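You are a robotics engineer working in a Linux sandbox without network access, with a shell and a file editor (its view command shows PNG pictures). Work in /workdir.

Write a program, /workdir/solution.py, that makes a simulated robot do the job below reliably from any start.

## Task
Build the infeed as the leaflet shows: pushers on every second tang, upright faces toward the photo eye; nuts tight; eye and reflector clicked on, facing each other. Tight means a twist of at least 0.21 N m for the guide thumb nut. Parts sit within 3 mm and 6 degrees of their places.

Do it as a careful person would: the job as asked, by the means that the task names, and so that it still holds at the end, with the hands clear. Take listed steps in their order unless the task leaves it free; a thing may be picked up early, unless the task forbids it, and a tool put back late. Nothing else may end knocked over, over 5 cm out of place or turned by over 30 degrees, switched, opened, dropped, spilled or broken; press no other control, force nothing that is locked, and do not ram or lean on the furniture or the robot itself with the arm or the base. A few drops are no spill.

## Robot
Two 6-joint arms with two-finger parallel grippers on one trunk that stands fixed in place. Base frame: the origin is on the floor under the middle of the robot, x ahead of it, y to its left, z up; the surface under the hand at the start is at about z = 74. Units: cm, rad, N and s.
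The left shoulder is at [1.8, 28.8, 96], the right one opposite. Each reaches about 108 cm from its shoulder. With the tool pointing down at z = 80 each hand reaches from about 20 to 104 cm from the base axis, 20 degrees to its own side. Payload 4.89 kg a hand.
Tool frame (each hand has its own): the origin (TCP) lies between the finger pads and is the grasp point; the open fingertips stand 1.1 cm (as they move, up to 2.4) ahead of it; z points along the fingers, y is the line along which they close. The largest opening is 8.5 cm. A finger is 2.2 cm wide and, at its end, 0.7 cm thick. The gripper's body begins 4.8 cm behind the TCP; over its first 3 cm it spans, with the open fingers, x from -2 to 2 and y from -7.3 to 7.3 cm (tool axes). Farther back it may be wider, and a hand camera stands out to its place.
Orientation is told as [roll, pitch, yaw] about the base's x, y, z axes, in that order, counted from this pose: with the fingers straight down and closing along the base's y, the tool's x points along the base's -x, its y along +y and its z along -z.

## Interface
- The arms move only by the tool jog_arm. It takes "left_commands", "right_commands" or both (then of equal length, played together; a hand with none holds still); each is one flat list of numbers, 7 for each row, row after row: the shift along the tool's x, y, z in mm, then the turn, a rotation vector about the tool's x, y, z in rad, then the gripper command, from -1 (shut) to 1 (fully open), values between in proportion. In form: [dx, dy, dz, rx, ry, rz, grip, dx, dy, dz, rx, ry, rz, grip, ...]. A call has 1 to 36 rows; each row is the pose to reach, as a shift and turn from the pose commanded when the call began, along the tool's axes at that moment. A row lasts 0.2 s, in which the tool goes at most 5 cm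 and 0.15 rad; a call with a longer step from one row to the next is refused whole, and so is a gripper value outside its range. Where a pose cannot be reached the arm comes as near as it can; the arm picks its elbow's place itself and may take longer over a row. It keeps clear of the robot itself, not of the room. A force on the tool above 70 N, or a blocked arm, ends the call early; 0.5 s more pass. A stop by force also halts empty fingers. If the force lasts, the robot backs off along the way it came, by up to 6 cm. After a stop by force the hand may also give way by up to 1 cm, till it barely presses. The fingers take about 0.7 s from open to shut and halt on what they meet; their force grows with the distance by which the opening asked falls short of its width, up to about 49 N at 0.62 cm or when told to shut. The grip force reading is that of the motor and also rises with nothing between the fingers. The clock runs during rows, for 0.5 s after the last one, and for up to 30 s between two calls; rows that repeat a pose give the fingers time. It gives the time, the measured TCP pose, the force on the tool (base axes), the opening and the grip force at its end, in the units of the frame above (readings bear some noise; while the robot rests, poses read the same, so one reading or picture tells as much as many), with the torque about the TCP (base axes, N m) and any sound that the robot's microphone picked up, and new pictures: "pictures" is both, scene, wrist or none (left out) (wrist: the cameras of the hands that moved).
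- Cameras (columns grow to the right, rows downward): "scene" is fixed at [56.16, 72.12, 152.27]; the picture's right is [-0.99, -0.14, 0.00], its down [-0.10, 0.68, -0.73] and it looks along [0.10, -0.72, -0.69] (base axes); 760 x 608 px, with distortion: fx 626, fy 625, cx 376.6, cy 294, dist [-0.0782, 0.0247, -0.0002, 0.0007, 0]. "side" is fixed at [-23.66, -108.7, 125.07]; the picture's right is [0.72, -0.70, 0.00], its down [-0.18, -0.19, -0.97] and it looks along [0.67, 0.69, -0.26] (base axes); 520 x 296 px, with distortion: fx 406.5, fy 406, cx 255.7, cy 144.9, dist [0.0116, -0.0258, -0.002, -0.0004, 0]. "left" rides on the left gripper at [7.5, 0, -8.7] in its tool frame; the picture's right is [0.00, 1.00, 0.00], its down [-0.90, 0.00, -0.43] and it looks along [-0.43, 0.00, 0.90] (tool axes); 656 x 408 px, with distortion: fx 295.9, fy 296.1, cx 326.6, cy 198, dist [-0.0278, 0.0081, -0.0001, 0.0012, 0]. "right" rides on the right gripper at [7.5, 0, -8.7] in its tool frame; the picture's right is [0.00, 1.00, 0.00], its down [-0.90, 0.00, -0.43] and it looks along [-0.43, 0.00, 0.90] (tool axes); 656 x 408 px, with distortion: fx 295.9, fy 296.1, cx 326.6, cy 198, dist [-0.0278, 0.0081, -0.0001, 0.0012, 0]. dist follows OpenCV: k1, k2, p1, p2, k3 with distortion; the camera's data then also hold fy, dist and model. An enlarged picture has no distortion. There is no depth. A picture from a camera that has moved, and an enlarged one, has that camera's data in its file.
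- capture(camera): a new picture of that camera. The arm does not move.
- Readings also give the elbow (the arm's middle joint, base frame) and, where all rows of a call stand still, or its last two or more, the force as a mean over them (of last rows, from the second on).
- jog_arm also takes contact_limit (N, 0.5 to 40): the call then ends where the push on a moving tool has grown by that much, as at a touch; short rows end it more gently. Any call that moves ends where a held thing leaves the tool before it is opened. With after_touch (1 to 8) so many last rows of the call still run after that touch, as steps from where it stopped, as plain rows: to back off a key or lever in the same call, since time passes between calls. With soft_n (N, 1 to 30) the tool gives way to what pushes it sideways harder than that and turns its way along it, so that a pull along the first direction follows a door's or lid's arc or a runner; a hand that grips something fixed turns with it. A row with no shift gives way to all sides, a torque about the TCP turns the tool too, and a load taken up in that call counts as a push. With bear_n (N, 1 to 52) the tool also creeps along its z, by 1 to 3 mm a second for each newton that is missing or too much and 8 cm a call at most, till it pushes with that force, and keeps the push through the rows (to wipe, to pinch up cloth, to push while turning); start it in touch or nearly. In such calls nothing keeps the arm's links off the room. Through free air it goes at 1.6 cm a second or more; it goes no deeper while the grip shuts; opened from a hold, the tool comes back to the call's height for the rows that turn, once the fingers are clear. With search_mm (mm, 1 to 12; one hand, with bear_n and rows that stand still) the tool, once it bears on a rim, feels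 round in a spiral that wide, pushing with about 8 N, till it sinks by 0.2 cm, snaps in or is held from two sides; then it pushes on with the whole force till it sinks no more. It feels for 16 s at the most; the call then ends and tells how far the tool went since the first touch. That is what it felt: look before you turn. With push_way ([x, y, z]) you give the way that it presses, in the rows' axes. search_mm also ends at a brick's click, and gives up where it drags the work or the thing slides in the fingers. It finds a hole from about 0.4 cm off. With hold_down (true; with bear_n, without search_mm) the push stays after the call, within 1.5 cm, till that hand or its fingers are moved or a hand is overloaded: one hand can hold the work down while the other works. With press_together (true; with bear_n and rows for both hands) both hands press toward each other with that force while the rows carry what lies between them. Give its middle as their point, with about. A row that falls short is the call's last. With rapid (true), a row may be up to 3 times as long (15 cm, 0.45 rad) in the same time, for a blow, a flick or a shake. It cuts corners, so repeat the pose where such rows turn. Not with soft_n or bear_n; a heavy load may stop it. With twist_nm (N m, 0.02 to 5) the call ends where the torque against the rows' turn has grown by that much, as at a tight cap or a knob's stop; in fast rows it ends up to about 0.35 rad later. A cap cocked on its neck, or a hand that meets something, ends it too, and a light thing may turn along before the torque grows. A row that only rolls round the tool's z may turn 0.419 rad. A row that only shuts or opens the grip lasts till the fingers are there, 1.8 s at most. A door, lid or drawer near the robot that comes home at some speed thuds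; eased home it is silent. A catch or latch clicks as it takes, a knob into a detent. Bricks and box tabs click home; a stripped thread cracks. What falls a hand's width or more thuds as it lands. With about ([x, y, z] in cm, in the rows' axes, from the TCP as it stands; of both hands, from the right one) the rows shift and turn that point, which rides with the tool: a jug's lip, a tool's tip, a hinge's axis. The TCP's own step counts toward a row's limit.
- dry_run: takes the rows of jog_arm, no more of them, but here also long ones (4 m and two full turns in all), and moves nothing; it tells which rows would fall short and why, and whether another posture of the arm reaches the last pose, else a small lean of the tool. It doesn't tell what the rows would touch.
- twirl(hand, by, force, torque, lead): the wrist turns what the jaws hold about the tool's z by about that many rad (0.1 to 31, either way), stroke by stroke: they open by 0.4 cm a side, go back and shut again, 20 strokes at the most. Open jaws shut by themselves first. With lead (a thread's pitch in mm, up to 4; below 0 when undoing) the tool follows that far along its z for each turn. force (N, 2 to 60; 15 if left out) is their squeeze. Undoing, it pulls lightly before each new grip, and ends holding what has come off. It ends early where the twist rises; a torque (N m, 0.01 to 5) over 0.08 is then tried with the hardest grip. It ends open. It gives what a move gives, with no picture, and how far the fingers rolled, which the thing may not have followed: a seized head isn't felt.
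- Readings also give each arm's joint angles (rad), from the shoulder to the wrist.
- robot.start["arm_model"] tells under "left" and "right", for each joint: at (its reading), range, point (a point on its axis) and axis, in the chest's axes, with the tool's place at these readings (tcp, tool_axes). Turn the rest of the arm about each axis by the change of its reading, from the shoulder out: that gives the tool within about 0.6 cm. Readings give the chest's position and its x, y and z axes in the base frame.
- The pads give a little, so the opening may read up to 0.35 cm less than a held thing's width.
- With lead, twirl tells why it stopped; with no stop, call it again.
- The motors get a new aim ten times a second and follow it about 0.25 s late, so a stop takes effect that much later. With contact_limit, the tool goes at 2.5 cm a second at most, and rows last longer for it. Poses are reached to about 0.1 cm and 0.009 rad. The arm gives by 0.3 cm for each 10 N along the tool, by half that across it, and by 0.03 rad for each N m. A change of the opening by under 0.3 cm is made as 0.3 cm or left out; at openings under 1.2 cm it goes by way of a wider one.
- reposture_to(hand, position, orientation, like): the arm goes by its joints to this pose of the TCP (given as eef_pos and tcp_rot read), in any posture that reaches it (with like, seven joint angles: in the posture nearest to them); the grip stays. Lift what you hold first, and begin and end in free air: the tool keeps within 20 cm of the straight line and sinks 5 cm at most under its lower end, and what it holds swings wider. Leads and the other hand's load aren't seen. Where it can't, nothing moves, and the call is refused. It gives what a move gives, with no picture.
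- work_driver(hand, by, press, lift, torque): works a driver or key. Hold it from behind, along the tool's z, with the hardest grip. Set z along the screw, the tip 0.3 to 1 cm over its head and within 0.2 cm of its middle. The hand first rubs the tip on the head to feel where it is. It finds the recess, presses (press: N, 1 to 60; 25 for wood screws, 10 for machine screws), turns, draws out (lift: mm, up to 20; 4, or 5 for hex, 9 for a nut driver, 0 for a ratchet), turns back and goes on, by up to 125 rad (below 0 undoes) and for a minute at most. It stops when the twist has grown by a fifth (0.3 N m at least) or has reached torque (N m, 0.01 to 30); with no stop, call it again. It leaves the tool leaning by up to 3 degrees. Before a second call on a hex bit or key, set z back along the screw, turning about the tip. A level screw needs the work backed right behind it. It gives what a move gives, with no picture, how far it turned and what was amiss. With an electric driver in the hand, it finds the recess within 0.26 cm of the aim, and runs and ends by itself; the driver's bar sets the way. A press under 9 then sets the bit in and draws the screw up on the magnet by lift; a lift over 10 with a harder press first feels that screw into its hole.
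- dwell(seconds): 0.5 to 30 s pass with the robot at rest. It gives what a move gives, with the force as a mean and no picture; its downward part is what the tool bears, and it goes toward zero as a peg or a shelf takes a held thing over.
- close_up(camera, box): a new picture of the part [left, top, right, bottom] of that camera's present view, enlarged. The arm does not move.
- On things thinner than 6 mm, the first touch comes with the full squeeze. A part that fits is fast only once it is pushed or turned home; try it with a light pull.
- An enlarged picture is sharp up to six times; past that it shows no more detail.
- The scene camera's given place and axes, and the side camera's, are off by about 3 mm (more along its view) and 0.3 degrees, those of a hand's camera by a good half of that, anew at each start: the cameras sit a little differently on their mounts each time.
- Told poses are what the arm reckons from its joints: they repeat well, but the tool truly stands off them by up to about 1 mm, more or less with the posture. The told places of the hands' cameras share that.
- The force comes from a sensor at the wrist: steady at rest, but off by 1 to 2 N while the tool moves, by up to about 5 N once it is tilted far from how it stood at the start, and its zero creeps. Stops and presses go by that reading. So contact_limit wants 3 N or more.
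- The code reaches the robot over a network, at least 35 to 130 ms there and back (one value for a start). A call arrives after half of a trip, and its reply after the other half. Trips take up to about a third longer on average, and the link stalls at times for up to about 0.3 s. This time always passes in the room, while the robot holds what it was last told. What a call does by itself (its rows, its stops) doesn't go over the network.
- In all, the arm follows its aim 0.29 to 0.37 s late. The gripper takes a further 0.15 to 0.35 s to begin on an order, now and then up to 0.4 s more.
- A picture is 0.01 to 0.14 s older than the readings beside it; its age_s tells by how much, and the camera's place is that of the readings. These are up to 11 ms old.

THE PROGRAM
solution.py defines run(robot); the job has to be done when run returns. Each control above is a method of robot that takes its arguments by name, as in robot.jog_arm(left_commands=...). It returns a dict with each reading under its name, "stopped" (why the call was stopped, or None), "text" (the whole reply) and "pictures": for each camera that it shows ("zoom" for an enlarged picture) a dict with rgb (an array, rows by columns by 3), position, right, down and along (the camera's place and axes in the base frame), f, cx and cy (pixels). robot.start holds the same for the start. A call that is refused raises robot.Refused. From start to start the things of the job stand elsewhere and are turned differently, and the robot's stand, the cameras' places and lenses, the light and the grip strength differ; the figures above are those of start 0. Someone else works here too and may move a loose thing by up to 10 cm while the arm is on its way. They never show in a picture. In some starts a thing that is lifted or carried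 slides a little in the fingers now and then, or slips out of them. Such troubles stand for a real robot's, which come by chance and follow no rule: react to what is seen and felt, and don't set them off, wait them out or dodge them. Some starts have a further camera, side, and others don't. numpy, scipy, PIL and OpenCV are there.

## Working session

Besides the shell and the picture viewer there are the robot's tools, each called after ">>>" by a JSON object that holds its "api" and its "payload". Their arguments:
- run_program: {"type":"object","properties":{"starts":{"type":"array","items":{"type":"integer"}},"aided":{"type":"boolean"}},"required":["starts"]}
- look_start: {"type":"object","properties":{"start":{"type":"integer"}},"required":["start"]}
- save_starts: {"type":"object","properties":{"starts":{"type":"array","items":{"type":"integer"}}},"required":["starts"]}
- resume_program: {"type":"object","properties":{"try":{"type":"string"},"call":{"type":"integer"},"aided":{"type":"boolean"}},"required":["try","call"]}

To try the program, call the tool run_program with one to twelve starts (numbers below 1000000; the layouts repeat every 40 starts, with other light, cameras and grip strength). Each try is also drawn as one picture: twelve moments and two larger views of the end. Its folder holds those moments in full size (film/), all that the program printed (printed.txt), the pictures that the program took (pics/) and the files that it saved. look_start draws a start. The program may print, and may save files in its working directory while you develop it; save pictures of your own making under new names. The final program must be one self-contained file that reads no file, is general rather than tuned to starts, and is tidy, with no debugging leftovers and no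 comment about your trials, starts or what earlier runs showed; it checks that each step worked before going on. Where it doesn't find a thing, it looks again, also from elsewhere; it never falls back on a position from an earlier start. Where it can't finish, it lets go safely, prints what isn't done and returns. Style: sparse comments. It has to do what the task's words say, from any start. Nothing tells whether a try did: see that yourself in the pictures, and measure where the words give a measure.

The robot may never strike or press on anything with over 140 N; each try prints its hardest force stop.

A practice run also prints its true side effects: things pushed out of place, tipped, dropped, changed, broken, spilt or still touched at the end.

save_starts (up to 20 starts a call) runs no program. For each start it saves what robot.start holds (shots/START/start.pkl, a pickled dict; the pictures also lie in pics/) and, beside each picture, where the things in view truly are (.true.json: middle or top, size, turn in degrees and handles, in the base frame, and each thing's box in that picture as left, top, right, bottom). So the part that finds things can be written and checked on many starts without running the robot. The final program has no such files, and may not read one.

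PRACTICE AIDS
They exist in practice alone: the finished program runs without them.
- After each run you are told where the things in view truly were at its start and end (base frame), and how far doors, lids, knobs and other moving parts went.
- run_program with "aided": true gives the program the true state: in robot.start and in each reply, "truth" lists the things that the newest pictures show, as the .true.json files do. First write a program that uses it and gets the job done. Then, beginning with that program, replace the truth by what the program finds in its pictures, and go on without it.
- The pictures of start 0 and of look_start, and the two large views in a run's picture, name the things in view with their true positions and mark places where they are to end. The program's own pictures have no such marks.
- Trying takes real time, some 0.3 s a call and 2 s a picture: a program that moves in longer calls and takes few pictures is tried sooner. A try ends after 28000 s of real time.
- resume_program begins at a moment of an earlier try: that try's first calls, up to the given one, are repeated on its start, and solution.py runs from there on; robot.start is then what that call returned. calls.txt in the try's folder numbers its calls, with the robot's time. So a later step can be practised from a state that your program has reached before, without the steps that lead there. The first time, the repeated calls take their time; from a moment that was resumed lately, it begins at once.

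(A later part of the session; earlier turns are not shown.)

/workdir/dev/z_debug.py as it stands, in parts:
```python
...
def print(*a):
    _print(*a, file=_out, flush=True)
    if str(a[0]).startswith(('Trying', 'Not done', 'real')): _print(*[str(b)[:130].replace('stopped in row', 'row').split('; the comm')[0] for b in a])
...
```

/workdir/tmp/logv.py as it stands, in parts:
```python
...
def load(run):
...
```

```bash
cd /workdir && sed -n 861,1170p solution.py
```

```text
    def rated(self, views, kind, T, score, count, others):
        """The part as fitted. Its score is 0 unless edges and colour bear it out."""
        found = Part(kind, T)
        if count > 0.1 * len(kind.shape.points) and not self.buried(found):
            matches = np.concatenate([self.colours(view, found, others) for view in views])
            share = (matches.sum() + 8) / (len(matches) + 10)
            flipped = kind in (EYE, REFLECTOR) and any(wrong_end(view, T, others) for view in views)
            if score > 0.4 and share > (0.3 if kind is GUIDE else 0.7) and not flipped:
                found.score = score + 0.3 * share
        return found

    def reconsider(self, views, part, others):
        """Of all the ways in which a part may lie at its spot, the one that fits the pictures best."""
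        kind, pixel = part.kind, views[-1].project(part.middle)

        def bearing(T):
            return heading(T[:, 0 if kind.long or abs(T[2, 2]) > 0.7 else 2])

        found = [part]
        for (down, _), quarter in itertools.product(kind.rests, range(0, 4, 1 + kind.long)):
            T = kind.lying(down, (0, 0), 0)
            place = views[-1].ground([pixel], apply(T, kind.shape.middle)[2])[0]
            T = kind.lying(down, place, bearing(part.T) - bearing(T) + quarter * np.pi / 2)
            found.append(self.settle(views, Part(kind, T), 1.5 if kind.long else 0.6, others))
        return max(found, key=lambda other: other.score + 0.02 * (other is part))

    def admit(self, part):
        """Lists a part unless a better one takes up its place, or the kit has enough better ones."""
        rivals = [other for other in self.loose if np.linalg.norm(other.middle - part.middle) < 1.8]
        if part.score > max([0.6] + [other.score for other in rivals]):
            self.loose = [other for other in self.loose if other not in rivals] + [part]
            ranked = sorted((other for other in self.loose if other.kind is part.kind), key=lambda other: -other.score)
            for other in ranked[KIT[part.kind] - sum(other.kind is part.kind for other in self.built):]:
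                self.loose.remove(other)

    def locate(self, views, kind, pixels):
        """Lists the part that makes a patch in the first view, however it lies."""
        others, evidence = self.bodies(sure=True), [Evidence(self, view, kind) for view in views]
        level = likely_poses(evidence, kind, pixels, True)[:10]
        found = [self.settle(views, Part(kind, T), 0.4, others) for T in level]
        if max([0] + [part.score for part in found]) < 1:
            for T in likely_poses(evidence, kind, pixels, False)[:20]:
                T, score, count = polish(views, kind.shape, T, others)
                found.append(self.rated(views, kind, kind.plain(T), score - 0.04, count, others))
        best = max(found, key=lambda part: part.score, default=None)
        if best and kind is GUIDE:
            best = self.reconsider(views, best, others)
        if best and best.score > 0.78:
            self.admit(best)

    def guesses(self, view, kind, blob, free, rests):
        """Poses of a small part that fill a blob of its colour, best first."""
        rows, columns = np.nonzero(blob)
        centre = np.array([columns.mean(), rows.mean()])
        pad = int(4 * view.focal[0] / np.linalg.norm(view.ground([centre], TABLE)[0] - view.T[:3, 3]))
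        corner = np.maximum(centre.astype(int) - pad, 0)
        window = np.s_[corner[1]:int(centre[1]) + pad, corner[0]:int(centre[0]) + pad]
        found = []
        for down, _ in rests:
            for yaw in np.arange(1 if kind.turned and abs(down[2]) > 0.99 else 24) * np.pi / 12:
                height, aim = apply(kind.lying(down, (0, 0), yaw), kind.shape.middle)[2], centre
                for _ in range(3):
                    T = kind.lying(down, view.ground([aim], height)[0], yaw)
                    shown = np.zeros(free[window].shape, np.uint8)
                    for i in kind.painted:
                        outline = np.rint((view.project(apply(T, kind.shape.solids[i])) - corner) * 4)
                        cv2.fillConvexPoly(shown, cv2.convexHull(outline.astype(np.int32)), 1, shift=2)
                    shown = (shown > 0) & free[window]
                    if not shown.any():
                        break
                    aim = aim + centre - corner - np.argwhere(shown).mean(0)[::-1]
                else:
                    found.append((np.sum(shown & blob[window]) / np.sum(shown | blob[window]), T))
        return [T for overlap, T in sorted(found, key=lambda guess: -guess[0]) if overlap > 0.55]

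    def blobs(self, views, paint):
        """Patches of a colour that a small part on the bench might make, largest first."""
        found = []
        for view in views:
            free = ~cover(view, view.blockers, 4) & ~cover(view, self.bodies(sure=True), 1)
            mask = has_paint(paint, cv2.GaussianBlur(view.rgb, (0, 0), 0.7), self.bench) & free
            scale = view.focal[0] / (view.T[2, 3] - TABLE)
            mask = cv2.morphologyEx(mask.astype(np.uint8), cv2.MORPH_OPEN, disc(0.2 * scale))
            count, labels, stats, centres = cv2.connectedComponentsWithStats(mask)
            for i in range(1, count):
                spot = view.ground([centres[i]], TABLE + 2)[0]
                ray = spot - view.T[:3, 3]
                area = stats[i, 4] * (ray @ view.T[:3, 2]) ** 3 / np.linalg.norm(ray) / view.focal[0] ** 2
                if 1.2 < area < 22 and self.on_bench(spot, -3):
                    found.append((stats[i, 4], view, labels == i, free, spot))
        return [blob[1:] for blob in sorted(found, key=lambda blob: -blob[0])]

    def find_small(self, views, paint, kinds):
        for view, blob, free, spot in self.blobs(views, paint):
            for kind in kinds:
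                if np.sum(blob & cover(view, self.bodies(sure=True))) > 0.5 * blob.sum():
                    break
                tried = []
                for T in self.guesses(view, kind, blob, free, kind.rests[:1 + (kind is EYE)]):
                    if len(tried) < 4 and all(np.linalg.norm(rotvec(inv(T) @ U)) > 0.4 for U in tried):
                        tried.append(T)
                        others = self.bodies(away_from=spot)
                        near = self.nearest_views(views, Part(kind, T), others)
                        self.admit(self.settle(near, Part(kind, T), 0.35, others))

    def find_nuts(self, views):
        """An upright nut shows a black hole in an even, dark ring."""
        cell = 0.15
        xs, ys = np.arange(-29, 36, cell) + self.conveyor[0, 3], np.arange(-68, 65, cell) + self.conveyor[1, 3]
        plane = grid_of(xs, ys, [TABLE + 3.2]).reshape(len(xs), len(ys), 3)
        ring = disc(7) - np.pad(disc(4), 3)
        spots = []
        for view in views:
            grey = (view.rgb / self.bench).mean(2).astype(np.float32)
            grey[cover(view, view.blockers, 4) | cover(view, self.bodies(sure=True))] = 9
            grey[[0, -1]] = grey[:, [0, -1]] = 9
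            level = np.log(cv2.GaussianBlur(view.sample(view.project(plane), grey), (0, 0), 0.7) + 0.05)
            depth = (cv2.erode(level, ring) - level) * (cv2.dilate(level, ring) < 0.3)
            peaks = np.argwhere((depth > 0.3) & (depth >= cv2.dilate(depth, disc(8))))
            spots += [(depth[i, j], plane[i, j]) for i, j in peaks]
        tried = []
        for _, spot in sorted(spots, key=lambda spot: -spot[0])[:30]:
            if all(np.linalg.norm(spot - other) > 0.8 for other in tried):
                tried.append(spot)
                part, others = Part(NUT, NUT.lying(-Z, spot, 0)), self.bodies(away_from=spot)
                self.admit(self.settle(self.nearest_views(views, part, others), part, 0.3, others))

    def find_long(self, views, kind):
        cell = 0.4
        xs, ys = np.arange(-30, 46, cell) + self.conveyor[0, 3], np.arange(-70, 70, cell) + self.conveyor[1, 3]
        ground = grid_of(xs, ys, [TABLE + 1.0]).reshape(len(xs), len(ys), 3)
        votes, looks = np.zeros((2, len(xs), len(ys)), np.float32)
        for view in views:
            free = self.open_bench(view, self.bodies())
            free[[0, -1]] = free[:, [0, -1]] = False
            pixels = view.project(ground)
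            looks += view.sample(pixels, free.astype(np.float32))
            votes += view.sample(pixels, (free & has_paint(kind.paint, view.rgb, self.bench)).astype(np.float32))
        evidence = (votes - 0.3 * looks) / np.maximum(looks, 1)
        half_width = np.ptp(kind.shape.corners[:, 1]) / 2
        offsets = grid_of(np.arange(-40, 41) * cell, np.arange(-40, 41) * cell).reshape(81, 81, 2)
        yaws = np.arange(60) * np.pi / 60
        for _ in range(4):
            if np.sum(evidence > 0.2) * cell ** 2 < 15 or not self.lacks(kind):
                return
            scores = []
            for yaw in yaws:
                along, across = np.abs(np.moveaxis(offsets @ rot(Z * yaw)[:2, :2], -1, 0))
                inside = (along < 13.5) & (across < half_width)
                rim = (along < 15) & (across < half_width + 0.8) & ~inside
                scores.append(cv2.filter2D(evidence, -1, ((inside - 0.6 * rim) / inside.sum()).astype(np.float32)))
            k, i, j = np.unravel_index(np.argmax(scores), (len(yaws), len(xs), len(ys)))
            if scores[k][i, j] < 0.17:
                return
            others = self.bodies()
            for flip in (0, np.pi)[:3 - len(kind.twins)]:
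                part = Part(kind, kind.lying(-Z, ground[i, j], yaws[k] + flip))
                self.admit(self.settle(self.nearest_views(views, part, others), part, 1.5, others))
            along, across = np.abs(np.moveaxis((ground - ground[i, j]) @ rot(Z * yaws[k]), -1, 0))[:2]
            evidence[(along < 14.5) & (across < half_width + 0.7)] = 0

    def lacks(self, kind):
        return sum(part.kind is kind and part.score > 0.72 for part in self.loose + self.built) < KIT[kind]

    def review(self, views):
        """Refits the loose parts in sight, and forgets those that are not there."""
        bare = [view.rgb[self.open_bench(view, self.bodies())][::7] for view in views]
        if sum(map(len, bare)) > 500:
            self.bench = np.median(np.vstack(bare), 0)
        for part in list(self.loose):
            others = self.bodies(part)
            near = self.nearest_views(views, part, others, 0.7)
            if near:
                self.loose.remove(part)
                refit = self.settle(near, part, 0.4, others)
                self.admit(part if 0.6 < refit.score < part.score - 0.1 else refit)

    def observe(self, views):
        """Brings the list of loose parts up to date with wide pictures."""
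        self.review(views)
        self.find_small(views, "blue", [EYE])
        self.find_small(views, "warm", [PUSHER, REFLECTOR])
        self.find_long(views, STRIP)
        self.find_long(views, GUIDE)
        self.find_nuts(views)


# ---------------------------------------------------------------- the arms

class Trouble(Exception):
    """A step that did not work out and may be tried again."""


class Stuck(Exception):
    """The job cannot be finished."""


class Arm:
    """One arm with its gripper and camera."""

    def __init__(self, robot, hand, readings):
        self.robot, self.hand, self.readings = robot, hand, readings
        self.side = 1 if hand == "left" else -1
        self.kin = Kinematics(robot.start, hand)
        self.aim = self.tool = self.measured()
        self.opening, self.snapped = OPEN, False
        self.lens = View(robot.start["pictures"][hand])
        self.mount = inv(self.tool) @ self.lens.told
        self.correction = np.eye(4)

    def read(self, name):
        return self.readings[f"{self.hand}_{name}"]

    def measured(self):
        return pose(self.read("eef_pos"), Rotation.from_euler("xyz", self.read("tcp_rot")).as_matrix() @ TOOL_DOWN)

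    @property
    def gap(self):
        return self.read("finger_gap")

    @property
    def holds(self):
        return not self.opening and self.gap > 0.1

    def ask(self, control, **arguments):
        try:
            return getattr(self.robot, control)(**arguments)
        except self.robot.Refused as refusal:
            raise Trouble(f"{control} was refused: {refusal}") from None

    def call(self, control, aim=None, **arguments):
        """Runs a control and keeps track of the commanded pose, from which the next rows count."""
        reply = self.ask(control, **arguments)
        self.readings.update(reply)
        self.snapped |= "snap" in reply["text"]
        tool = self.tool = self.measured()
        if aim is None or reply["stopped"]:
            self.aim = tool
        else:
            shift = np.clip(aim[:3, 3] - tool[:3, 3], -0.07, 0.07)
            turn = np.clip(rotvec(aim[:3, :3] @ tool[:3, :3].T), -0.006, 0.006)
            self.aim = pose(tool[:3, 3] + shift, rot(turn) @ tool[:3, :3])
        return reply

    def line(self, A, B, step):
        """Poses from A to B, turning the way that the wrist's range allows."""
        (yaw, lean), (end_yaw, end_lean) = yaw_and_lean(A), yaw_and_lean(B)
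        roll = self.kin.solve(B)[1] - self.kin.solve(A)[1]
        turn, tilt, shift = roll + wrap(end_yaw - yaw - roll), end_lean - lean, B[:3, 3] - A[:3, 3]
        count = int(max(np.linalg.norm(shift) / step, (abs(turn) + np.linalg.norm(tilt)) / 0.14)) + 1
        return [pose(A[:3, 3] + t * shift, tool_turn(yaw + t * turn, lean + t * tilt))
                for t in np.arange(1, count + 1) / count]

    def move(self, *goals, step=4.0, opening=None, hold=0, **options):
        """Goes through the goals in straight lines. Gives the reason if it was stopped."""
        if opening is not None:
            self.opening = opening
        path = [self.aim]
        for goal in goals:
            path += self.line(path[-1], goal, step)
        path = path[1:] + path[-1:] * hold
        while path:
            rows = []
            while path and len(rows) < 36 * 7 and np.linalg.norm(rotvec(inv(self.aim) @ path[0])) < 2.9:
                aim = path.pop(0)
                row = inv(self.aim) @ aim
                rows += [*row[:3, 3] * 10, *rotvec(row), self.opening / OPEN * 2 - 1]
            options[f"{self.hand}_commands"] = list(map(float, rows))
            stopped = self.call("jog_arm", aim, **options)["stopped"]
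            if stopped:
                return stopped
            short = inv(self.aim) @ aim
            if "bear_n" not in options and (np.linalg.norm(short[:3, 3]) > 0.9 or np.linalg.norm(rotvec(short)) > 0.05):
                return "it fell short"
        return None

    def grip(self, opening):
        self.move(opening=opening, hold=2)

    def within_reach(self, T, spare):
        kin = self.kin
        inward = unit((kin.base - T[:3, 3]) * [1, 1, 0])
        for _ in range(40):
            stretch = kin.solve(T)[0]
            excess = stretch - np.clip(stretch, kin.shortest, kin.longest - spare)
            if abs(excess) < 0.01:
                break
            T = shifted(T, np.clip(excess, -1, 1) * inward)
        return T

    def view(self, points=None, margin=0.8):
        """A picture from the hand's camera, enlarged round the points if there are any."""
        if points is None:
            reply = self.ask("capture", camera=self.hand)
        else:
            local = apply(inv(self.tool @ self.mount @ self.correction), points)
            pixels, size = self.lens.pixels(local), self.lens.size
            border = margin * self.lens.focal[0] / np.median(local[:, 2])
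            half = size / 2 * np.clip(np.max((np.ptp(pixels, axis=0) + 2 * border) / size), 1 / 5, 0.99)
            middle = np.clip((pixels.min(0) + pixels.max(0)) / 2, half, size - half)
            reply = self.ask("close_up", camera=self.hand, box=[*map(float, np.r_[middle - half, middle + half])])
        picture, = reply["pictures"].values()
        view = View(picture, self.correction)
        self.tool = view.told @ inv(self.mount)
        view.blockers = [(gripper_shape(round(min(self.gap, OPEN), 1), False), self.tool)]
        return view


# ---------------------------------------------------------------- planning grasps
```

```bash
cd /workdir && sed -n 1171,1452p solution.py
```

```text
SAFE = TABLE + DECK + 6.2
STAGING_COST = 3.0
TIP_HIGH, TIP_BACK, TIP_LOW = (1.66, 25), (0.52, 18), (0.52, 3)


class Room:
    """Boxes round all that must not be hit."""

    def __init__(self, bodies):
        self.frames = np.concatenate([T @ shape.frames for shape, T in bodies])
        self.halves = np.concatenate([shape.halves for shape, _ in bodies])
        self.extents = np.einsum("nij,nj->ni", np.abs(self.frames[:, :3, :3]), self.halves)

    def clearance(self, shape, T, enough=1.0):
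        """A lower bound on the distance to a shape; negative where they overlap."""
        frames = T @ shape.frames
        extents = np.einsum("nij,nj->ni", np.abs(frames[:, :3, :3]), shape.halves)
        apart = self.frames[None, :, :3, 3] - frames[:, None, :3, 3]
        i, j = np.nonzero(np.all(np.abs(apart) < extents[:, None] + self.extents + enough, 2))
        if not len(i):
            return enough
        mine, theirs = frames[i, :3, :3].swapaxes(1, 2), self.frames[j, :3, :3].swapaxes(1, 2)
        crossed = unit(np.cross(mine[:, :, None], theirs[:, None]).reshape(-1, 9, 3))
        axes = np.concatenate([mine, theirs, crossed], 1)
        gaps = (np.abs(axes @ apart[i, j, :, None]) - np.abs(axes @ mine.swapaxes(1, 2)) @ shape.halves[i, :, None]
                - np.abs(axes @ theirs.swapaxes(1, 2)) @ self.halves[j, :, None])[..., 0]
        gaps[np.linalg.norm(axes, axis=2) < 0.9] = -np.inf
        return min(gaps.max(1).min(), enough)


class Grasps:
    """All poses of the tool, in a part's frame, that hold that sort of part."""

    def __init__(self, kind):
        own, found = Room([(kind.shape, np.eye(4))]), []
        slight = [0, 4, -4, 8, -8, 13, -13, 18, -18, 24, -24, 30, -30, 38, -38]
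        turns = np.radians(slight if kind.long else [*slight, *np.arange(45, 316, 7.5)])
        sizes = (0.9, 4, 7, 10, 12) if kind.long else (0.6,) if kind.turned else (0.6, 1.1)
        offsets = [0, *sizes, *-np.array(sizes)]
        for rank, (closing, width, point, depth) in enumerate(kind.grips):
            spins = np.arange(12) * np.pi / 12 if kind.turned and closing is Y else [0]
            for turn, offset, less in itertools.product(turns, offsets, (0, 0.3, 0.6)):
                along = rot(closing * turn) @ (np.cross(closing, X) if kind.long else X if closing[2] else -Z)
                across = np.cross(closing, along)
                tip = point + offset * (X if kind.long else across) + along * (depth - less)
                G = pose(tip - along * finger_reach(width), np.column_stack([across, closing, along]))
                shallow = less > min(2 * abs(np.sin(turn)) + 0.35 * (not kind.long), 2 * depth)
                if not shallow and own.clearance(gripper_shape(round(width + 0.3, 1)), G) > 0.05:
                    cost = 0.8 * rank + 1.5 * less + (0.3 if kind.long else 1.5) * abs(offset)
                    found += [(pose(turn=rot(Z * spin)) @ G @ flip, width, cost, abs(offset) < 1 - 0.9 * kind.turned)
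                              for spin in spins for flip in (np.eye(4), HALF_TURN)]
        self.frames, self.widths, self.costs, self.central = map(np.array, zip(*found))


GRASPS = {kind: Grasps(kind) for kind in KIT}


def backed(T, by):
    return shifted(T, -by * T[:3, 2])


class Stop:
    """A pose of a part at which an arm takes or leaves it, with the cost of each grasp there.

    At the edge of the arm's reach a long part may be held rolled about its length,
    and in a tight corner a small one may be taken askew.
    """

    def __init__(self, planner, T, final=False, slides=(np.zeros(3),), roll=0.0, skew=0.0):
        self.planner, self.T, self.final, self.slides, self.tried = planner, T, final, slides, {}
        self.twist = {"roll": roll, "skew": skew}
        kind, grasps = planner.kind, planner.grasps
        centre = pose(apply(T, kind.grips[0][2] if not final else kind.shape.middle * Z))
        turn = pose(2.2 * abs(roll) * Z, rot(T[:3, 0] * roll + Z * skew))
        self.held, self.slack = centre @ turn @ inv(centre) @ T, 1.8 * abs(skew)
        if final and kind is STRIP:
            self.held[2, 3] += 1.25
        self.tools = self.held @ grasps.frames
        lean = np.arccos(np.clip(-self.tools[:, 2, 2], -1, 1))
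        slant = np.maximum(np.abs(self.tools[:, 2, 1]) - abs(roll), 0)
        usable = (lean < (0.15 if kind.turned else 0.45)) & grasps.central & (slant < 0.1) if final else lean < 1.0
        dislike = (6 if final else 2) * lean + 25 * abs(roll) + 4 * slant
        for failed in planner.scene.failed_grasps:
            off = inv(failed) @ self.tools
            dislike += (np.abs(off[:, 1, 1]) * off[:, 2, 2] > 0.95) & (np.linalg.norm(off[:, :3, 3], axis=1) < 0.8)
        self.costs = np.full((len(planner.arms), len(lean)), np.inf)
        for costs, arm in zip(self.costs, planner.arms):
            spare = np.minimum(*(arm.kin.spare(pose(up * Z) @ self.tools[usable]) for up in (0, 3)))
            costs[usable] = np.where(spare > 0.4, dislike[usable] + 0.3 * np.maximum(2.5 - spare, 0), np.inf)

    def access(self, i):
        """The extra cost, the opening and the level slide with which grasp i gets in and out here, if it does."""
        if i not in self.tried:
            self.tried[i] = self.find_access(self.tools[i], self.planner.grasps.widths[i])
        return self.tried[i]

    def find_access(self, tool, width):
        width += self.slack
        things, closed = self.planner.things, gripper_shape(round(width, 1))
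        if self.planner.bench.clearance(closed, tool) < 0.12 or things.clearance(closed, tool) < 0.2:
            return None
        choices = []
        for extra in (1.6, 1.0, 0.6):
            room = min(things.clearance(gripper_shape(round(width + extra, 1)), backed(tool, by))
                       for by in (0, 1, 2.5, 5, 8))
            choices.append((min(room, extra / 2), width + extra))
            if room >= extra / 2:
                break
        margin, opening = max(choices)
        for slide in self.slides if margin > 0.08 else ():
            if all(things.clearance(closed, shifted(tool, slide + up * Z)) > 0.1 for up in (0.3, 1.5, 3, 6)):
                return 3 * max(0.6 - margin, 0) + 0.3 * np.linalg.norm(slide), opening, slide
        return None


class Move:
    """One arm carrying one part from one stop to another."""

    def __init__(self, planner, arm, index, pick, place, cost):
        self.arm, self.part, self.index, self.pick, self.place, self.cost = arm, planner.part, index, pick, place, cost
        self.width, self.grasp = planner.grasps.widths[index], planner.grasps.frames[index]
        _, self.opening, self.slide = pick.access(index)
        _, self.release, _ = place.access(index)
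        self.H, self.overturns = None, False

    def tipped(self, angle, height):
        """The tool so high over a guide's place, tipped so that the guide's base hangs below its wall."""
        tool = self.place.tools[self.index]
        return pose((*tool[:2, 3], TABLE + height), rot(self.place.T[:3, 0] * -angle) @ tool[:3, :3])


class Planner:
    """Finds the cheapest way to bring a part to one of its places, by way of the bench if need be."""

    def __init__(self, scene, arms, part, goals=(), bodies=None):
        self.scene, self.arms, self.part, self.kind = scene, arms, part, part.kind
        self.grasps = GRASPS[self.kind]
        self.things = Room((bodies or scene.bodies(part)) + [(SURROUNDINGS, scene.conveyor)])
        self.bench = Room([(BENCH, scene.conveyor)])
        self.pick = Stop(self, part.T, slides=self.slides(part.T))
        twins = [pose(turn=rot(Z * k * np.pi / 2)) for k in range(4)] if self.kind.turned else self.kind.twins
        rolls = (0, 0.06, -0.06, 0.12, -0.12) if self.kind.long else (0,)
        self.goals = [Stop(self, goal @ twin, True, roll=roll) for goal in goals for twin in twins for roll in rolls]

    def slides(self, T):
        """Level shifts after which a part lying at T can be lifted; none if it sits on a tang, stud or peg."""
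        def room(way, up):
            return self.things.clearance(self.kind.shape, shifted(T, way + up * Z))

        ups, start = np.arange(0.3, 7, 0.8), min(room(0, 0.3), 0.15) - 0.02
        if start < -0.25 and all(room(0, up) > start - 0.3 for up in ups):
            return [np.zeros(3)]
        ways = [np.zeros(3)] + [rot(Z * k * np.pi / 4)[0] * length for length in (0.6, 1.2, 2, 3) for k in range(8)]
        free = (way for way in ways if all(room(way * t, 0.3) > start for t in (0.3, 0.6))
                and all(room(way, up) > min(start, 0.1) for up in ups))
        return list(itertools.islice(free, 4)) or ways[:1]

    def cheapest(self, pick, places, bound=np.inf):
        least = np.array([self.grasps.costs + pick.costs + place.costs for place in places])
        best = None
        for index in np.argsort(least, axis=None)[:np.sum(least < bound)]:
            p, a, i = np.unravel_index(index, least.shape)
            if least[p, a, i] >= bound:
                break
            if pick.access(i) and places[p].access(i):
                cost = least[p, a, i] + pick.access(i)[0] + places[p].access(i)[0]
                if cost < bound:
                    best, bound = Move(self, self.arms[a], i, pick, places[p], cost), cost
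        return best

    def direct(self):
        return self.cheapest(self.pick, self.goals)

    def renewed(self, move):
        """The same move for the scene as it is known now, if it still works."""
        pick = Stop(self, self.part.T, slides=self.pick.slides, **move.pick.twist)
        place = Stop(self, move.place.T, move.place.final, **move.place.twist)
        spoilt = not place.final and self.things.clearance(self.kind.shape, place.T) < 0.5
        if not spoilt and move.arm.kin.spare(pick.tools[move.index]) > 0.1 and all(
                stop.access(move.index) for stop in (pick, place)):
            renewed = Move(self, move.arm, move.index, pick, place, move.cost)
            renewed.overturns = move.overturns
            return renewed
        return None

    def spots(self):
        """Places on the bench to set the part down, the roomiest and nearest first."""
        places = apply(self.scene.conveyor, grid_of(np.arange(-45, 46, 3.0), np.arange(-22, 15, 3.0), [-DECK]))
        post = Shape(1.0).box((-1, 1), (-1, 1), (0.1, 4), weight=0).done()
        room = np.array([self.things.clearance(post, pose(place), 8.0) for place in places])
        reach = np.array([[np.linalg.norm((place - arm.kin.base)[:2]) for arm in self.arms] for place in places])
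        costs = 0.15 * (8 - room) + 0.1 * np.maximum(reach.max(1) - 86, 0)
        costs += 0.01 * np.abs(places[:, 1] - self.part.T[1, 3])
        costs += sum(0.25 * ~self.scene.on_bench(places, margin) for margin in (6, 9, 12))
        return [(costs[k], places[k]) for k in np.argsort(costs) if room[k] > 2]

    def stops_at(self, spot, downs):
        """The stops at a spot on the bench with one of these directions pointing down, and their costs."""
        for down, yaw in itertools.product(downs, np.arange(12) * np.pi / 6):
            T = self.kind.lying(down, spot, yaw)
            room = self.things.clearance(self.kind.shape, T, 2.5)
            if room > 1 and self.scene.on_bench(apply(T, self.kind.shape.corners), 1.0).all():
                yield 0.5 * (2.5 - room), Stop(self, T)

    def staged(self, pick, turns):
        """A move to the bench that leaves the part so many turns from upright, and from where it can go on."""
        downs, next_downs = ([down for down, count in self.kind.rests if count == n] for n in (turns, turns - 1))
        best, bound, since = None, np.inf, 0
        for extra, spot in self.spots[:60 if self.kind.long else 8] if self.cheapest(pick, [pick]) else ():
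            onward = [stop for _, stop in self.stops_at(spot, next_downs)] if turns else self.goals
            for cost, between in self.stops_at(spot, downs) if onward else ():
                cost += extra + STAGING_COST
                first = self.cheapest(pick, [between], bound - cost)
                second = first and self.cheapest(between, onward, bound - cost - first.cost)
                if second:
                    first.cost += cost + second.cost
                    best, bound = first, first.cost
            since += best is not None
            if since > (12 if self.kind.long else 5):
                break
        return best

    def toppled(self, pick):
        """A move to the open bench, where the part is left to settle as it will."""
        for downs in (self.kind.tips, [-pick.T[2, :3]]) if self.cheapest(pick, [pick]) else ():
            for _, spot in self.spots[:30 if self.kind.long else 4]:
                stops = [stop for cost, stop in self.stops_at(spot, downs) if cost < 0.2]
                move = stops and self.cheapest(pick, stops)
                if move:
                    return move
        return None

    def overturning(self):
        """A move that takes a guide by its free edges to where the hand can tip it, away from the robot."""
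        balanced = (self.grasps.widths == EDGE_SPAN) & (np.abs(self.grasps.frames[:, 0, 3]) < 0.1)
        for _, spot in self.spots[:60] if self.cheapest(self.pick, [self.pick]) else ():
            for stop in (stop for cost, stop in self.stops_at(spot, [ON_EDGES]) if cost < 0.2):
                for costs, arm in zip(stop.costs, self.arms):
                    costs[~balanced | (unit((spot - arm.kin.base) * [1, 1, 0]) @ stop.T[:3, 1] < 0.7)] = np.inf
                move = self.cheapest(self.pick, [stop])
                if move and all(move.arm.kin.spare(T) > 0.5 and self.things.clearance(gripper_shape(4.5), T) > 0.9
                                for T in itertools.starmap(move.tipped, (TIP_HIGH, TIP_BACK, TIP_LOW))):
                    move.overturns = True
                    return move
        return None

    def aside(self):
        """A move to the bench that brings the part nearer to upright, or at least into the open."""
        move = self.kind is GUIDE and self.kind.rest(self.part.T)[1] == 2 and self.overturning()
        if move:
            return move
        twist = "roll" if self.kind.long else "skew"
        picks = [Stop(self, self.part.T, slides=self.pick.slides, **{twist: sign * angle})
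                 for angle in (0.12, 0.22, 0.33, 0.5) for sign in (1, -1) if self.kind is not STRIP]
        ways = [functools.partial(self.staged, turns=turns) for turns in range(self.kind.rest(self.part.T)[1] + 1)]
        moves = (way(pick) for group in (ways, [self.toppled]) for pick in [self.pick] + picks for way in group)
        return next(filter(None, moves), None)

    def best(self):
        move = self.direct()
        if move and move.cost > STAGING_COST:
            return min(move, self.staged(self.pick, 0) or move, key=lambda move: move.cost)
        return move or self.aside()


def places_for(kind, conveyor):
    if kind is PUSHER:
        local = [pose((k * TANG_PITCH, 0, -0.22)) for k in (-3, -1, 1, 3)]
    elif kind in (STRIP, GUIDE):
        local = [side @ pose((0, -STUD[1], 1.19 * (kind is GUIDE))) for side in (HALF_TURN, np.eye(4))]
    elif kind is NUT:
        local = [pose((i * STUD[0], j * STUD[1], 1.56)) for i, j in SIGNS]
    else:
        side = 1 if kind is EYE else -1
        local = [pose((PEG[0], side * PEG[1], 1.26), rot(-side * Z * np.pi / 2))]
    return [conveyor @ T for T in local]


# ---------------------------------------------------------------- the job

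LEAD_IN = {PUSHER: 1.63, STRIP: 2.6, GUIDE: 1.41, NUT: 1.04, EYE: 1.24, REFLECTOR: 1.24}
```

>>> {"api": "run_program", "payload": {"starts": [100,101,102,103,104,105]}}

```text
start 100: the program ran to its end; ended at 1234 s after 355 calls; force stops 0; side effects: none; picture: runs/030_start100/film.png
truly, at the start (base frame, cm): chain pusher middle [84.2, 46.8, 76.3], turned 23.0 degrees; chain pusher middle [64.2, 29.1, 76.3], turned 102.0 degrees; chain pusher middle [58.2, 13.9, 76.3], turned -139.0 degrees; chain pusher middle [55.7, -19.4, 76.3], turned 83.0 degrees; wear strip middle [77.4, 37.6, 74.6], turned -6.0 degrees; side guide middle [88.4, -0.7, 75.0], turned 86.0 degrees; wear strip middle [67.1, 47.9, 74.6], turned -6.0 degrees; side guide middle [68.4, -10.4, 75.0], turned -20.0 degrees; guide thumb nut middle [58.1, 28.2, 75.6], turned 57.0 degrees; guide thumb nut middle [60.1, 7.2, 75.6], turned 178.0 degrees; guide thumb nut middle [64.1, -27.3, 75.6], turned 160.0 degrees; guide thumb nut middle [58.9, 0.7, 75.6], turned -81.0 degrees; photo eye middle [64.2, -20.3, 75.2], turned -66.0 degrees; reflector middle [82.1, -23.3, 75.1], turned 24.0 degrees
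truly, at the end (base frame, cm): chain pusher middle [74.0, 5.2, 80.5], turned -90.0 degrees; chain pusher middle [74.0, 28.1, 80.5], turned -90.0 degrees; chain pusher middle [74.0, 20.5, 80.5], turned -90.0 degrees; chain pusher middle [74.0, 12.9, 80.5], turned -90.0 degrees; wear strip middle [70.5, 16.7, 79.1], turned 90.0 degrees; side guide middle [70.8, 16.7, 80.7], turned -90.0 degrees; wear strip middle [77.5, 16.7, 79.1], turned -90.0 degrees; side guide middle [77.3, 16.7, 80.7], turned 90.0 degrees; guide thumb nut middle [77.5, 25.2, 81.7], turned 59.0 degrees; guide thumb nut middle [70.5, 25.2, 81.7], turned -179.0 degrees; guide thumb nut middle [70.5, 8.2, 81.7], turned -108.0 degrees; guide thumb nut middle [77.5, 8.2, 81.7], turned -167.0 degrees; photo eye middle [78.2, 0.5, 81.5], turned -90.0 degrees; reflector middle [70.2, 0.5, 81.5], turned -90.0 degrees

start 101: the program ran to its end; ended at 1403 s after 415 calls; force stops 0; side effects: none; picture: runs/030_start101/film.png
truly, at the start (base frame, cm): chain pusher middle [70.7, 28.5, 76.3], turned -99.0 degrees; chain pusher middle [52.1, 22.4, 76.3], turned -81.0 degrees; chain pusher middle [65.0, 6.9, 76.3], turned -95.0 degrees; chain pusher middle [63.9, -27.1, 76.3], turned -34.0 degrees; wear strip middle [69.7, 34.9, 74.6], turned 3.0 degrees; side guide middle [69.1, -13.4, 75.0], turned 6.0 degrees; wear strip middle [80.5, 52.4, 74.6], turned -27.0 degrees; side guide middle [69.3, -20.1, 75.0], turned 0.0 degrees; guide thumb nut middle [54.7, 0.5, 75.6], turned -20.0 degrees; guide thumb nut middle [60.4, 13.9, 75.6], turned -80.0 degrees; guide thumb nut middle [54.2, 14.7, 75.6], turned 72.0 degrees; guide thumb nut middle [87.4, -9.5, 75.6], turned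 -55.0 degrees; photo eye middle [70.7, -27.4, 75.2], turned 86.0 degrees; reflector middle [86.0, -17.3, 75.1], turned -172.0 degrees
truly, at the end (base frame, cm): chain pusher middle [74.0, 15.5, 80.5], turned -90.0 degrees; chain pusher middle [74.0, 7.9, 80.5], turned -90.0 degrees; chain pusher middle [74.0, 23.2, 80.5], turned -90.0 degrees; chain pusher middle [74.0, 0.2, 80.5], turned -90.0 degrees; wear strip middle [70.5, 11.7, 79.1], turned -90.0 degrees; side guide middle [77.3, 11.7, 80.7], turned 90.0 degrees; wear strip middle [77.4, 11.7, 79.1], turned -90.0 degrees; side guide middle [70.8, 11.7, 80.7], turned -90.0 degrees; guide thumb nut middle [70.5, 3.2, 81.7], turned 69.0 degrees; guide thumb nut middle [70.5, 20.2, 81.7], turned -79.0 degrees; guide thumb nut middle [77.5, 3.2, 81.7], turned -20.0 degrees; guide thumb nut middle [77.5, 20.2, 81.7], turned -50.0 degrees; photo eye middle [78.2, -4.5, 81.5], turned -90.0 degrees; reflector middle [70.2, -4.5, 81.5], turned -90.0 degrees
Trying again: the photo eye is not between the fingers

start 102: the program ran to its end; ended at 1336 s after 402 calls; force stops 0; side effects: none; picture: runs/030_start102/film.png
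truly, at the start (base frame, cm): chain pusher middle [59.6, 23.6, 76.3], turned -121.0 degrees; chain pusher middle [62.7, 13.8, 76.3], turned -104.0 degrees; chain pusher middle [65.3, 7.4, 76.3], turned 38.0 degrees; chain pusher middle [53.2, -25.5, 76.3], turned -168.0 degrees; wear strip middle [62.8, 34.1, 74.6], turned -5.0 degrees; side guide middle [72.9, -12.0, 75.0], turned 0.0 degrees; wear strip middle [76.1, 52.4, 74.6], turned -28.0 degrees; side guide middle [63.1, -38.2, 75.0], turned -40.0 degrees; guide thumb nut middle [54.7, 19.4, 75.6], turned 162.0 degrees; guide thumb nut middle [57.7, 6.7, 75.6], turned 103.0 degrees; guide thumb nut middle [55.6, -19.9, 75.6], turned 128.0 degrees; guide thumb nut middle [83.2, -0.6, 75.6], turned 75.0 degrees; photo eye middle [75.8, -20.2, 75.2], turned -175.0 degrees; reflector middle [78.3, -37.3, 75.1], turned 62.0 degrees
truly, at the end (base frame, cm): chain pusher middle [74.0, 7.9, 80.5], turned -90.0 degrees; chain pusher middle [74.0, 15.5, 80.5], turned -90.0 degrees; chain pusher middle [74.0, 23.1, 80.5], turned -90.0 degrees; chain pusher middle [74.0, 0.2, 80.5], turned -90.0 degrees; wear strip middle [77.6, 11.7, 79.1], turned -90.0 degrees; side guide middle [70.7, 11.6, 80.7], turned -90.0 degrees; wear strip middle [70.6, 11.7, 79.1], turned 90.0 degrees; side guide middle [77.3, 11.7, 80.7], turned 90.0 degrees; guide thumb nut middle [70.5, 3.2, 81.7], turned 70.0 degrees; guide thumb nut middle [70.5, 20.2, 81.7], turned -164.0 degrees; guide thumb nut middle [77.5, 3.2, 81.7], turned 39.0 degrees; guide thumb nut middle [77.5, 20.2, 81.7], turned 73.0 degrees; photo eye middle [78.2, -4.5, 81.5], turned -90.0 degrees; reflector middle [70.2, -4.5, 81.5], turned -90.0 degrees
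Trying again: the fingers met something on the way to the wear strip

start 103: the program ran to its end; ended at 1725 s after 556 calls; force stops 0; side effects: none; picture: runs/030_start103/film.png
truly, at the start (base frame, cm): chain pusher middle [86.3, 54.8, 76.3], turned -60.0 degrees; chain pusher middle [80.0, 29.2, 76.3], turned 45.0 degrees; chain pusher middle [75.9, 17.8, 76.3], turned -100.0 degrees; chain pusher middle [67.9, 7.6, 76.3], turned 179.0 degrees; wear strip middle [77.6, 35.2, 74.6], turned -2.0 degrees; side guide middle [84.6, -9.3, 75.0], turned -170.0 degrees; wear strip middle [79.7, 43.9, 74.6], turned -3.0 degrees; side guide middle [88.3, -22.0, 75.0], turned 5.0 degrees; guide thumb nut middle [70.8, 20.8, 75.6], turned 151.0 degrees; guide thumb nut middle [65.4, 18.3, 75.6], turned 77.0 degrees; guide thumb nut middle [81.8, -29.3, 75.6], turned 146.0 degrees; guide thumb nut middle [65.1, 26.6, 75.6], turned 163.0 degrees; photo eye middle [71.8, -34.5, 75.2], turned 116.0 degrees; reflector middle [66.9, 1.8, 75.1], turned -85.0 degrees
truly, at the end (base frame, cm): chain pusher middle [84.0, 7.8, 80.5], turned -90.0 degrees; chain pusher middle [84.0, 15.4, 80.5], turned -90.0 degrees; chain pusher middle [84.0, 23.1, 80.5], turned -90.0 degrees; chain pusher middle [84.0, 0.2, 80.5], turned -90.0 degrees; wear strip middle [80.5, 11.7, 79.1], turned 90.0 degrees; side guide middle [87.3, 11.6, 80.7], turned 90.0 degrees; wear strip middle [87.5, 11.6, 79.1], turned -90.0 degrees; side guide middle [80.8, 11.7, 80.7], turned -90.0 degrees; guide thumb nut middle [87.5, 20.2, 81.7], turned 158.0 degrees; guide thumb nut middle [80.5, 3.2, 81.7], turned 80.0 degrees; guide thumb nut middle [87.5, 3.2, 81.7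], turned -39.0 degrees; guide thumb nut middle [80.5, 20.2, 81.7], turned 163.0 degrees; photo eye middle [13.8, 17.9, 5.8], turned -150.0 degrees; reflector middle [66.9, 1.8, 75.1], turned -85.0 degrees
Trying again: the left arm was stopped on its way: stopped in row 7 (left hand): the held thing left the tool; the commanded pose is now the measured one
Trying again: the right arm was stopped on its way: stopped in row 4 (right hand): the held thing left the tool; the commanded pose is now the measured one
Not done: a photo eye was not found. Still to fit: 1 x photo eye, 1 x reflector.

start 104: the program ran to its end; ended at 1311 s after 390 calls; force stops 0; side effects: none; picture: runs/030_start104/film.png
truly, at the start (base frame, cm): chain pusher middle [56.2, -2.2, 76.3], turned 123.0 degrees; chain pusher middle [62.1, 9.5, 76.3], turned 12.0 degrees; chain pusher middle [60.6, -4.0, 76.3], turned -76.0 degrees; chain pusher middle [58.8, -9.8, 76.3], turned -76.0 degrees; wear strip middle [66.4, 17.8, 74.6], turned -3.0 degrees; side guide middle [69.8, -53.9, 75.0], turned -108.0 degrees; wear strip middle [79.0, 39.8, 74.6], turned -4.0 degrees; side guide middle [62.7, -27.2, 75.0], turned -13.0 degrees; guide thumb nut middle [52.2, -40.4, 75.6], turned -5.0 degrees; guide thumb nut middle [63.7, -36.0, 75.6], turned -56.0 degrees; guide thumb nut middle [65.0, -9.4, 75.6], turned -20.0 degrees; guide thumb nut middle [76.5, -35.2, 75.6], turned -53.0 degrees; photo eye middle [86.4, -34.3, 75.2], turned 145.0 degrees; reflector middle [91.7, -43.5, 75.1], turned -80.0 degrees
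truly, at the end (base frame, cm): chain pusher middle [74.0, -14.7, 80.5], turned -90.0 degrees; chain pusher middle [74.0, -7.1, 80.5], turned -90.0 degrees; chain pusher middle [74.0, 8.2, 80.5], turned -90.0 degrees; chain pusher middle [74.0, 0.5, 80.5], turned -90.0 degrees; wear strip middle [70.5, -3.3, 79.1], turned 90.0 degrees; side guide middle [70.7, -3.3, 80.7], turned -90.0 degrees; wear strip middle [77.5, -3.3, 79.1], turned -90.0 degrees; side guide middle [77.2, -3.3, 80.7], turned 90.0 degrees; guide thumb nut middle [70.5, -11.8, 81.7], turned 91.0 degrees; guide thumb nut middle [70.5, 5.2, 81.7], turned -112.0 degrees; guide thumb nut middle [77.5, 5.2, 81.7], turned 73.0 degrees; guide thumb nut middle [77.5, -11.8, 81.7], turned -141.0 degrees; photo eye middle [78.2, -19.5, 81.5], turned -90.0 degrees; reflector middle [70.2, -19.5, 81.5], turned -90.0 degrees
Trying again: the thumb nut is not between the fingers

start 105: the program ran to its end; ended at 1379 s after 390 calls; force stops 0; side effects: none; picture: runs/030_start105/film.png
truly, at the start (base frame, cm): chain pusher middle [74.0, 8.5, 76.3], turned -97.0 degrees; chain pusher middle [66.7, 9.1, 76.3], turned 168.0 degrees; chain pusher middle [72.2, -12.3, 76.3], turned 12.0 degrees; chain pusher middle [72.1, -18.2, 76.3], turned 93.0 degrees; wear strip middle [83.9, 23.8, 74.6], turned 2.0 degrees; side guide middle [91.3, -23.1, 75.0], turned 0.0 degrees; wear strip middle [79.3, 44.2, 74.6], turned 69.0 degrees; side guide middle [89.9, -31.0, 75.0], turned 4.0 degrees; guide thumb nut middle [76.6, 2.1, 75.6], turned 162.0 degrees; guide thumb nut middle [79.5, 12.3, 75.6], turned -54.0 degrees; guide thumb nut middle [96.8, 5.6, 75.6], turned 136.0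 degrees; guide thumb nut middle [65.9, 18.2, 75.6], turned -140.0 degrees; photo eye middle [84.3, -49.3, 75.2], turned 66.0 degrees; reflector middle [75.4, -4.6, 75.1], turned -127.0 degrees
truly, at the end (base frame, cm): chain pusher middle [89.0, 5.5, 80.5], turned -90.0 degrees; chain pusher middle [89.0, 13.1, 80.5], turned -90.0 degrees; chain pusher middle [89.0, -9.7, 80.5], turned -90.0 degrees; chain pusher middle [89.0, -2.1, 80.5], turned -90.0 degrees; wear strip middle [92.5, 1.7, 79.1], turned -90.0 degrees; side guide middle [92.3, 1.6, 80.7], turned 90.0 degrees; wear strip middle [85.5, 1.7, 79.1], turned 90.0 degrees; side guide middle [85.7, 1.7, 80.7], turned -90.0 degrees; guide thumb nut middle [85.5, 10.2, 81.7], turned -104.0 degrees; guide thumb nut middle [92.5, -6.8, 81.7], turned 35.0 degrees; guide thumb nut middle [92.5, 10.2, 81.7], turned -130.0 degrees; guide thumb nut middle [85.5, -6.8, 81.7], turned -40.0 degrees; photo eye middle [93.2, -14.5, 81.5], turned -90.0 degrees; reflector middle [85.2, -14.5, 81.5], turned -90.0 degrees
```

View /workdir/runs/030_start103/film.png

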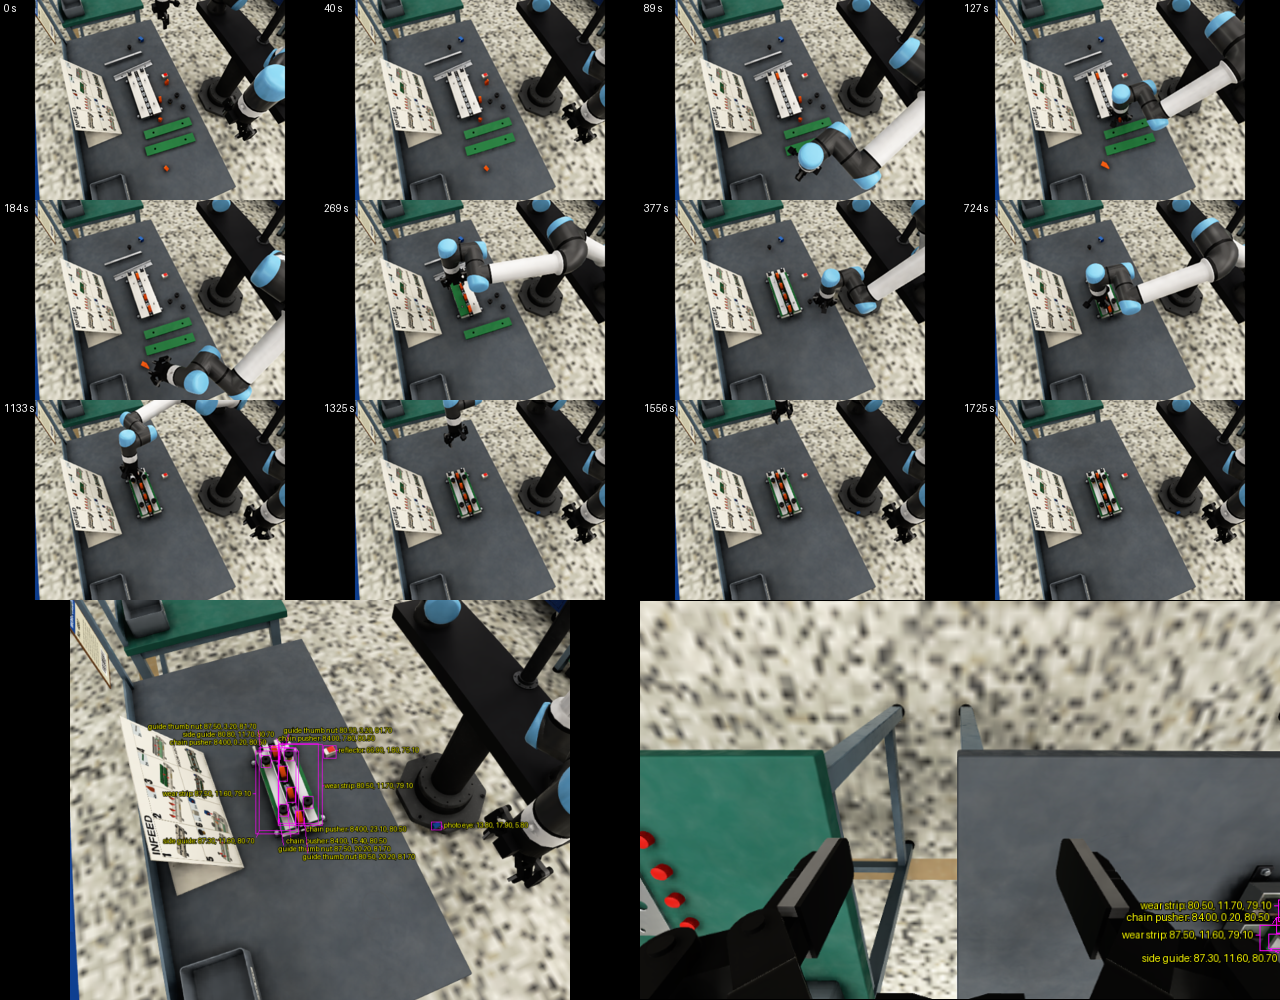

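```bash
cd /workdir && grep -n -i "left the tool\|thud" runs/030_start103/calls.txt | cut -c1-400; head -3 runs/030_start103/calls.txt | cut -c1-400; wc -l runs/030_start103/calls.txt; ls runs/030_start103/pics | tail -70 | tr '\n' ' '
```

```text
1 3.2 s jog_arm
2 6.7 s jog_arm
3 6.8 s capture
556 runs/030_start103/calls.txt
506_left.json 506_left.png 509_left.json 509_left.png 512_left.json 512_left.png 515_left.json 515_left.png 518_left.json 518_left.png 521_right.json 521_right.png 524_right.json 524_right.png 527_right.json 527_right.png 530_right.json 530_right.png 533_right.json 533_right.png 537_right.json 537_right.png 540_right.json 540_right.png 543_right.json 543_right.png 546_right.json 546_right.png 549_left.json 549_left.png 552_left.json 552_left.png 555_left.json 555_left.png 558_left.json 558_left.png 561_left.json 561_left.png 564_left.json 564_left.png 567_right.json 567_right.png 570_right.json 570_right.png 574_right.json 574_right.png 577_right.json 577_right.png 580_right.json 580_right.png 583_right.json 583_right.png 586_right.json 586_right.png 589_right.json 589_right.png 592_right.json 592_right.png 595_left.json 595_left.png 598_left.json 598_left.png 601_left.json 601_left.png 604_left.json 604_left.png 607_left.json 607_left.png 610_left.json 610_left.png 
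```

```bash
cd /workdir && awk '$2>1230 && $2<1340' runs/030_start103/calls.txt | tr '\n' ';'; echo; python - <<'E'
import json,glob,os
for f in sorted(glob.glob('runs/030_start103/pics/*.json')):
    n=int(os.path.basename(f).split('_')[0])
    if 400<=n<=470:
        j=json.load(open(f)); print(os.path.basename(f), [round(x,1) for x in j['position']], [round(x,2) for x in j['along']])
E
```

```text
338 1230.6 s jog_arm;339 1230.7 s capture;340 1236.0 s jog_arm;341 1237.3 s jog_arm;342 1237.3 s capture;343 1242.7 s jog_arm;344 1244.0 s jog_arm;345 1244.1 s capture;346 1249.4 s jog_arm;347 1250.8 s jog_arm;348 1250.8 s capture;349 1256.1 s jog_arm;350 1257.4 s jog_arm;351 1257.5 s capture;352 1262.8 s jog_arm;353 1264.1 s jog_arm;354 1264.2 s capture;355 1269.5 s jog_arm;356 1270.9 s jog_arm;357 1270.9 s capture;358 1274.6 s jog_arm;359 1278.8 s jog_arm;360 1278.8 s capture;361 1284.2 s jog_arm;362 1285.5 s jog_arm;363 1285.5 s capture;364 1290.9 s jog_arm;365 1292.2 s jog_arm;366 1292.3 s capture;367 1297.6 s jog_arm;368 1298.9 s jog_arm;369 1299.0 s capture;370 1304.3 s jog_arm;371 1305.6 s jog_arm;372 1305.7 s capture;373 1311.0 s jog_arm;374 1312.3 s jog_arm;375 1312.3 s capture;376 1316.0 s jog_arm;377 1319.6 s jog_arm;378 1319.7 s capture;379 1325.0 s jog_arm;380 1326.3 s jog_arm;381 1326.4 s capture;382 1331.7 s jog_arm;383 1333.0 s jog_arm;384 1333.1 s capture;385 1338.4 s jog_arm;386 1339.8 s jog_arm;387 1339.8 s capture;
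401_right.json [91.8, -9.2, 101.8] [0.0, -0.43, -0.9]
404_right.json [86.2, -9.4, 101.8] [0.0, 0.43, -0.9]
407_right.json [93.0, -28.8, 101.7] [0.0, -0.43, -0.9]
410_left.json [69.1, 12.0, 101.5] [-0.0, 0.43, -0.9]
413_left.json [92.8, 27.2, 101.5] [-0.0, -0.43, -0.9]
416_left.json [69.0, 32.1, 101.6] [0.0, 0.43, -0.9]
419_left.json [93.0, 47.2, 101.5] [-0.0, -0.43, -0.9]
422_left.json [69.0, 52.1, 101.6] [-0.0, 0.43, -0.9]
425_left.json [93.0, 67.2, 101.6] [0.0, -0.43, -0.9]
428_right.json [71.2, -22.4, 101.7] [-0.0, 0.43, -0.9]
432_right.json [79.0, -7.4, 101.8] [0.0, -0.43, -0.9]
435_right.json [63.1, -22.4, 101.7] [0.0, 0.43, -0.9]
438_right.json [69.0, -8.9, 101.7] [-0.0, -0.43, -0.9]
441_right.json [69.0, -5.9, 101.7] [0.0, 0.43, -0.9]
444_right.json [68.9, -28.8, 101.8] [0.0, -0.43, -0.9]
447_right.json [92.0, -24.1, 101.8] [-0.0, 0.43, -0.9]
450_right.json [86.0, 5.6, 101.7] [-0.0, -0.43, -0.9]
453_right.json [93.1, -43.9, 101.7] [0.0, 0.43, -0.9]
456_left.json [69.2, 27.2, 101.6] [-0.0, -0.43, -0.9]
459_left.json [92.8, 12.2, 101.6] [-0.0, 0.43, -0.9]
462_left.json [69.0, 47.2, 101.6] [0.0, -0.43, -0.9]
466_left.json [93.0, 32.2, 101.5] [-0.0, 0.43, -0.9]
469_left.json [69.0, 67.3, 101.6] [-0.0, -0.43, -0.9]
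```

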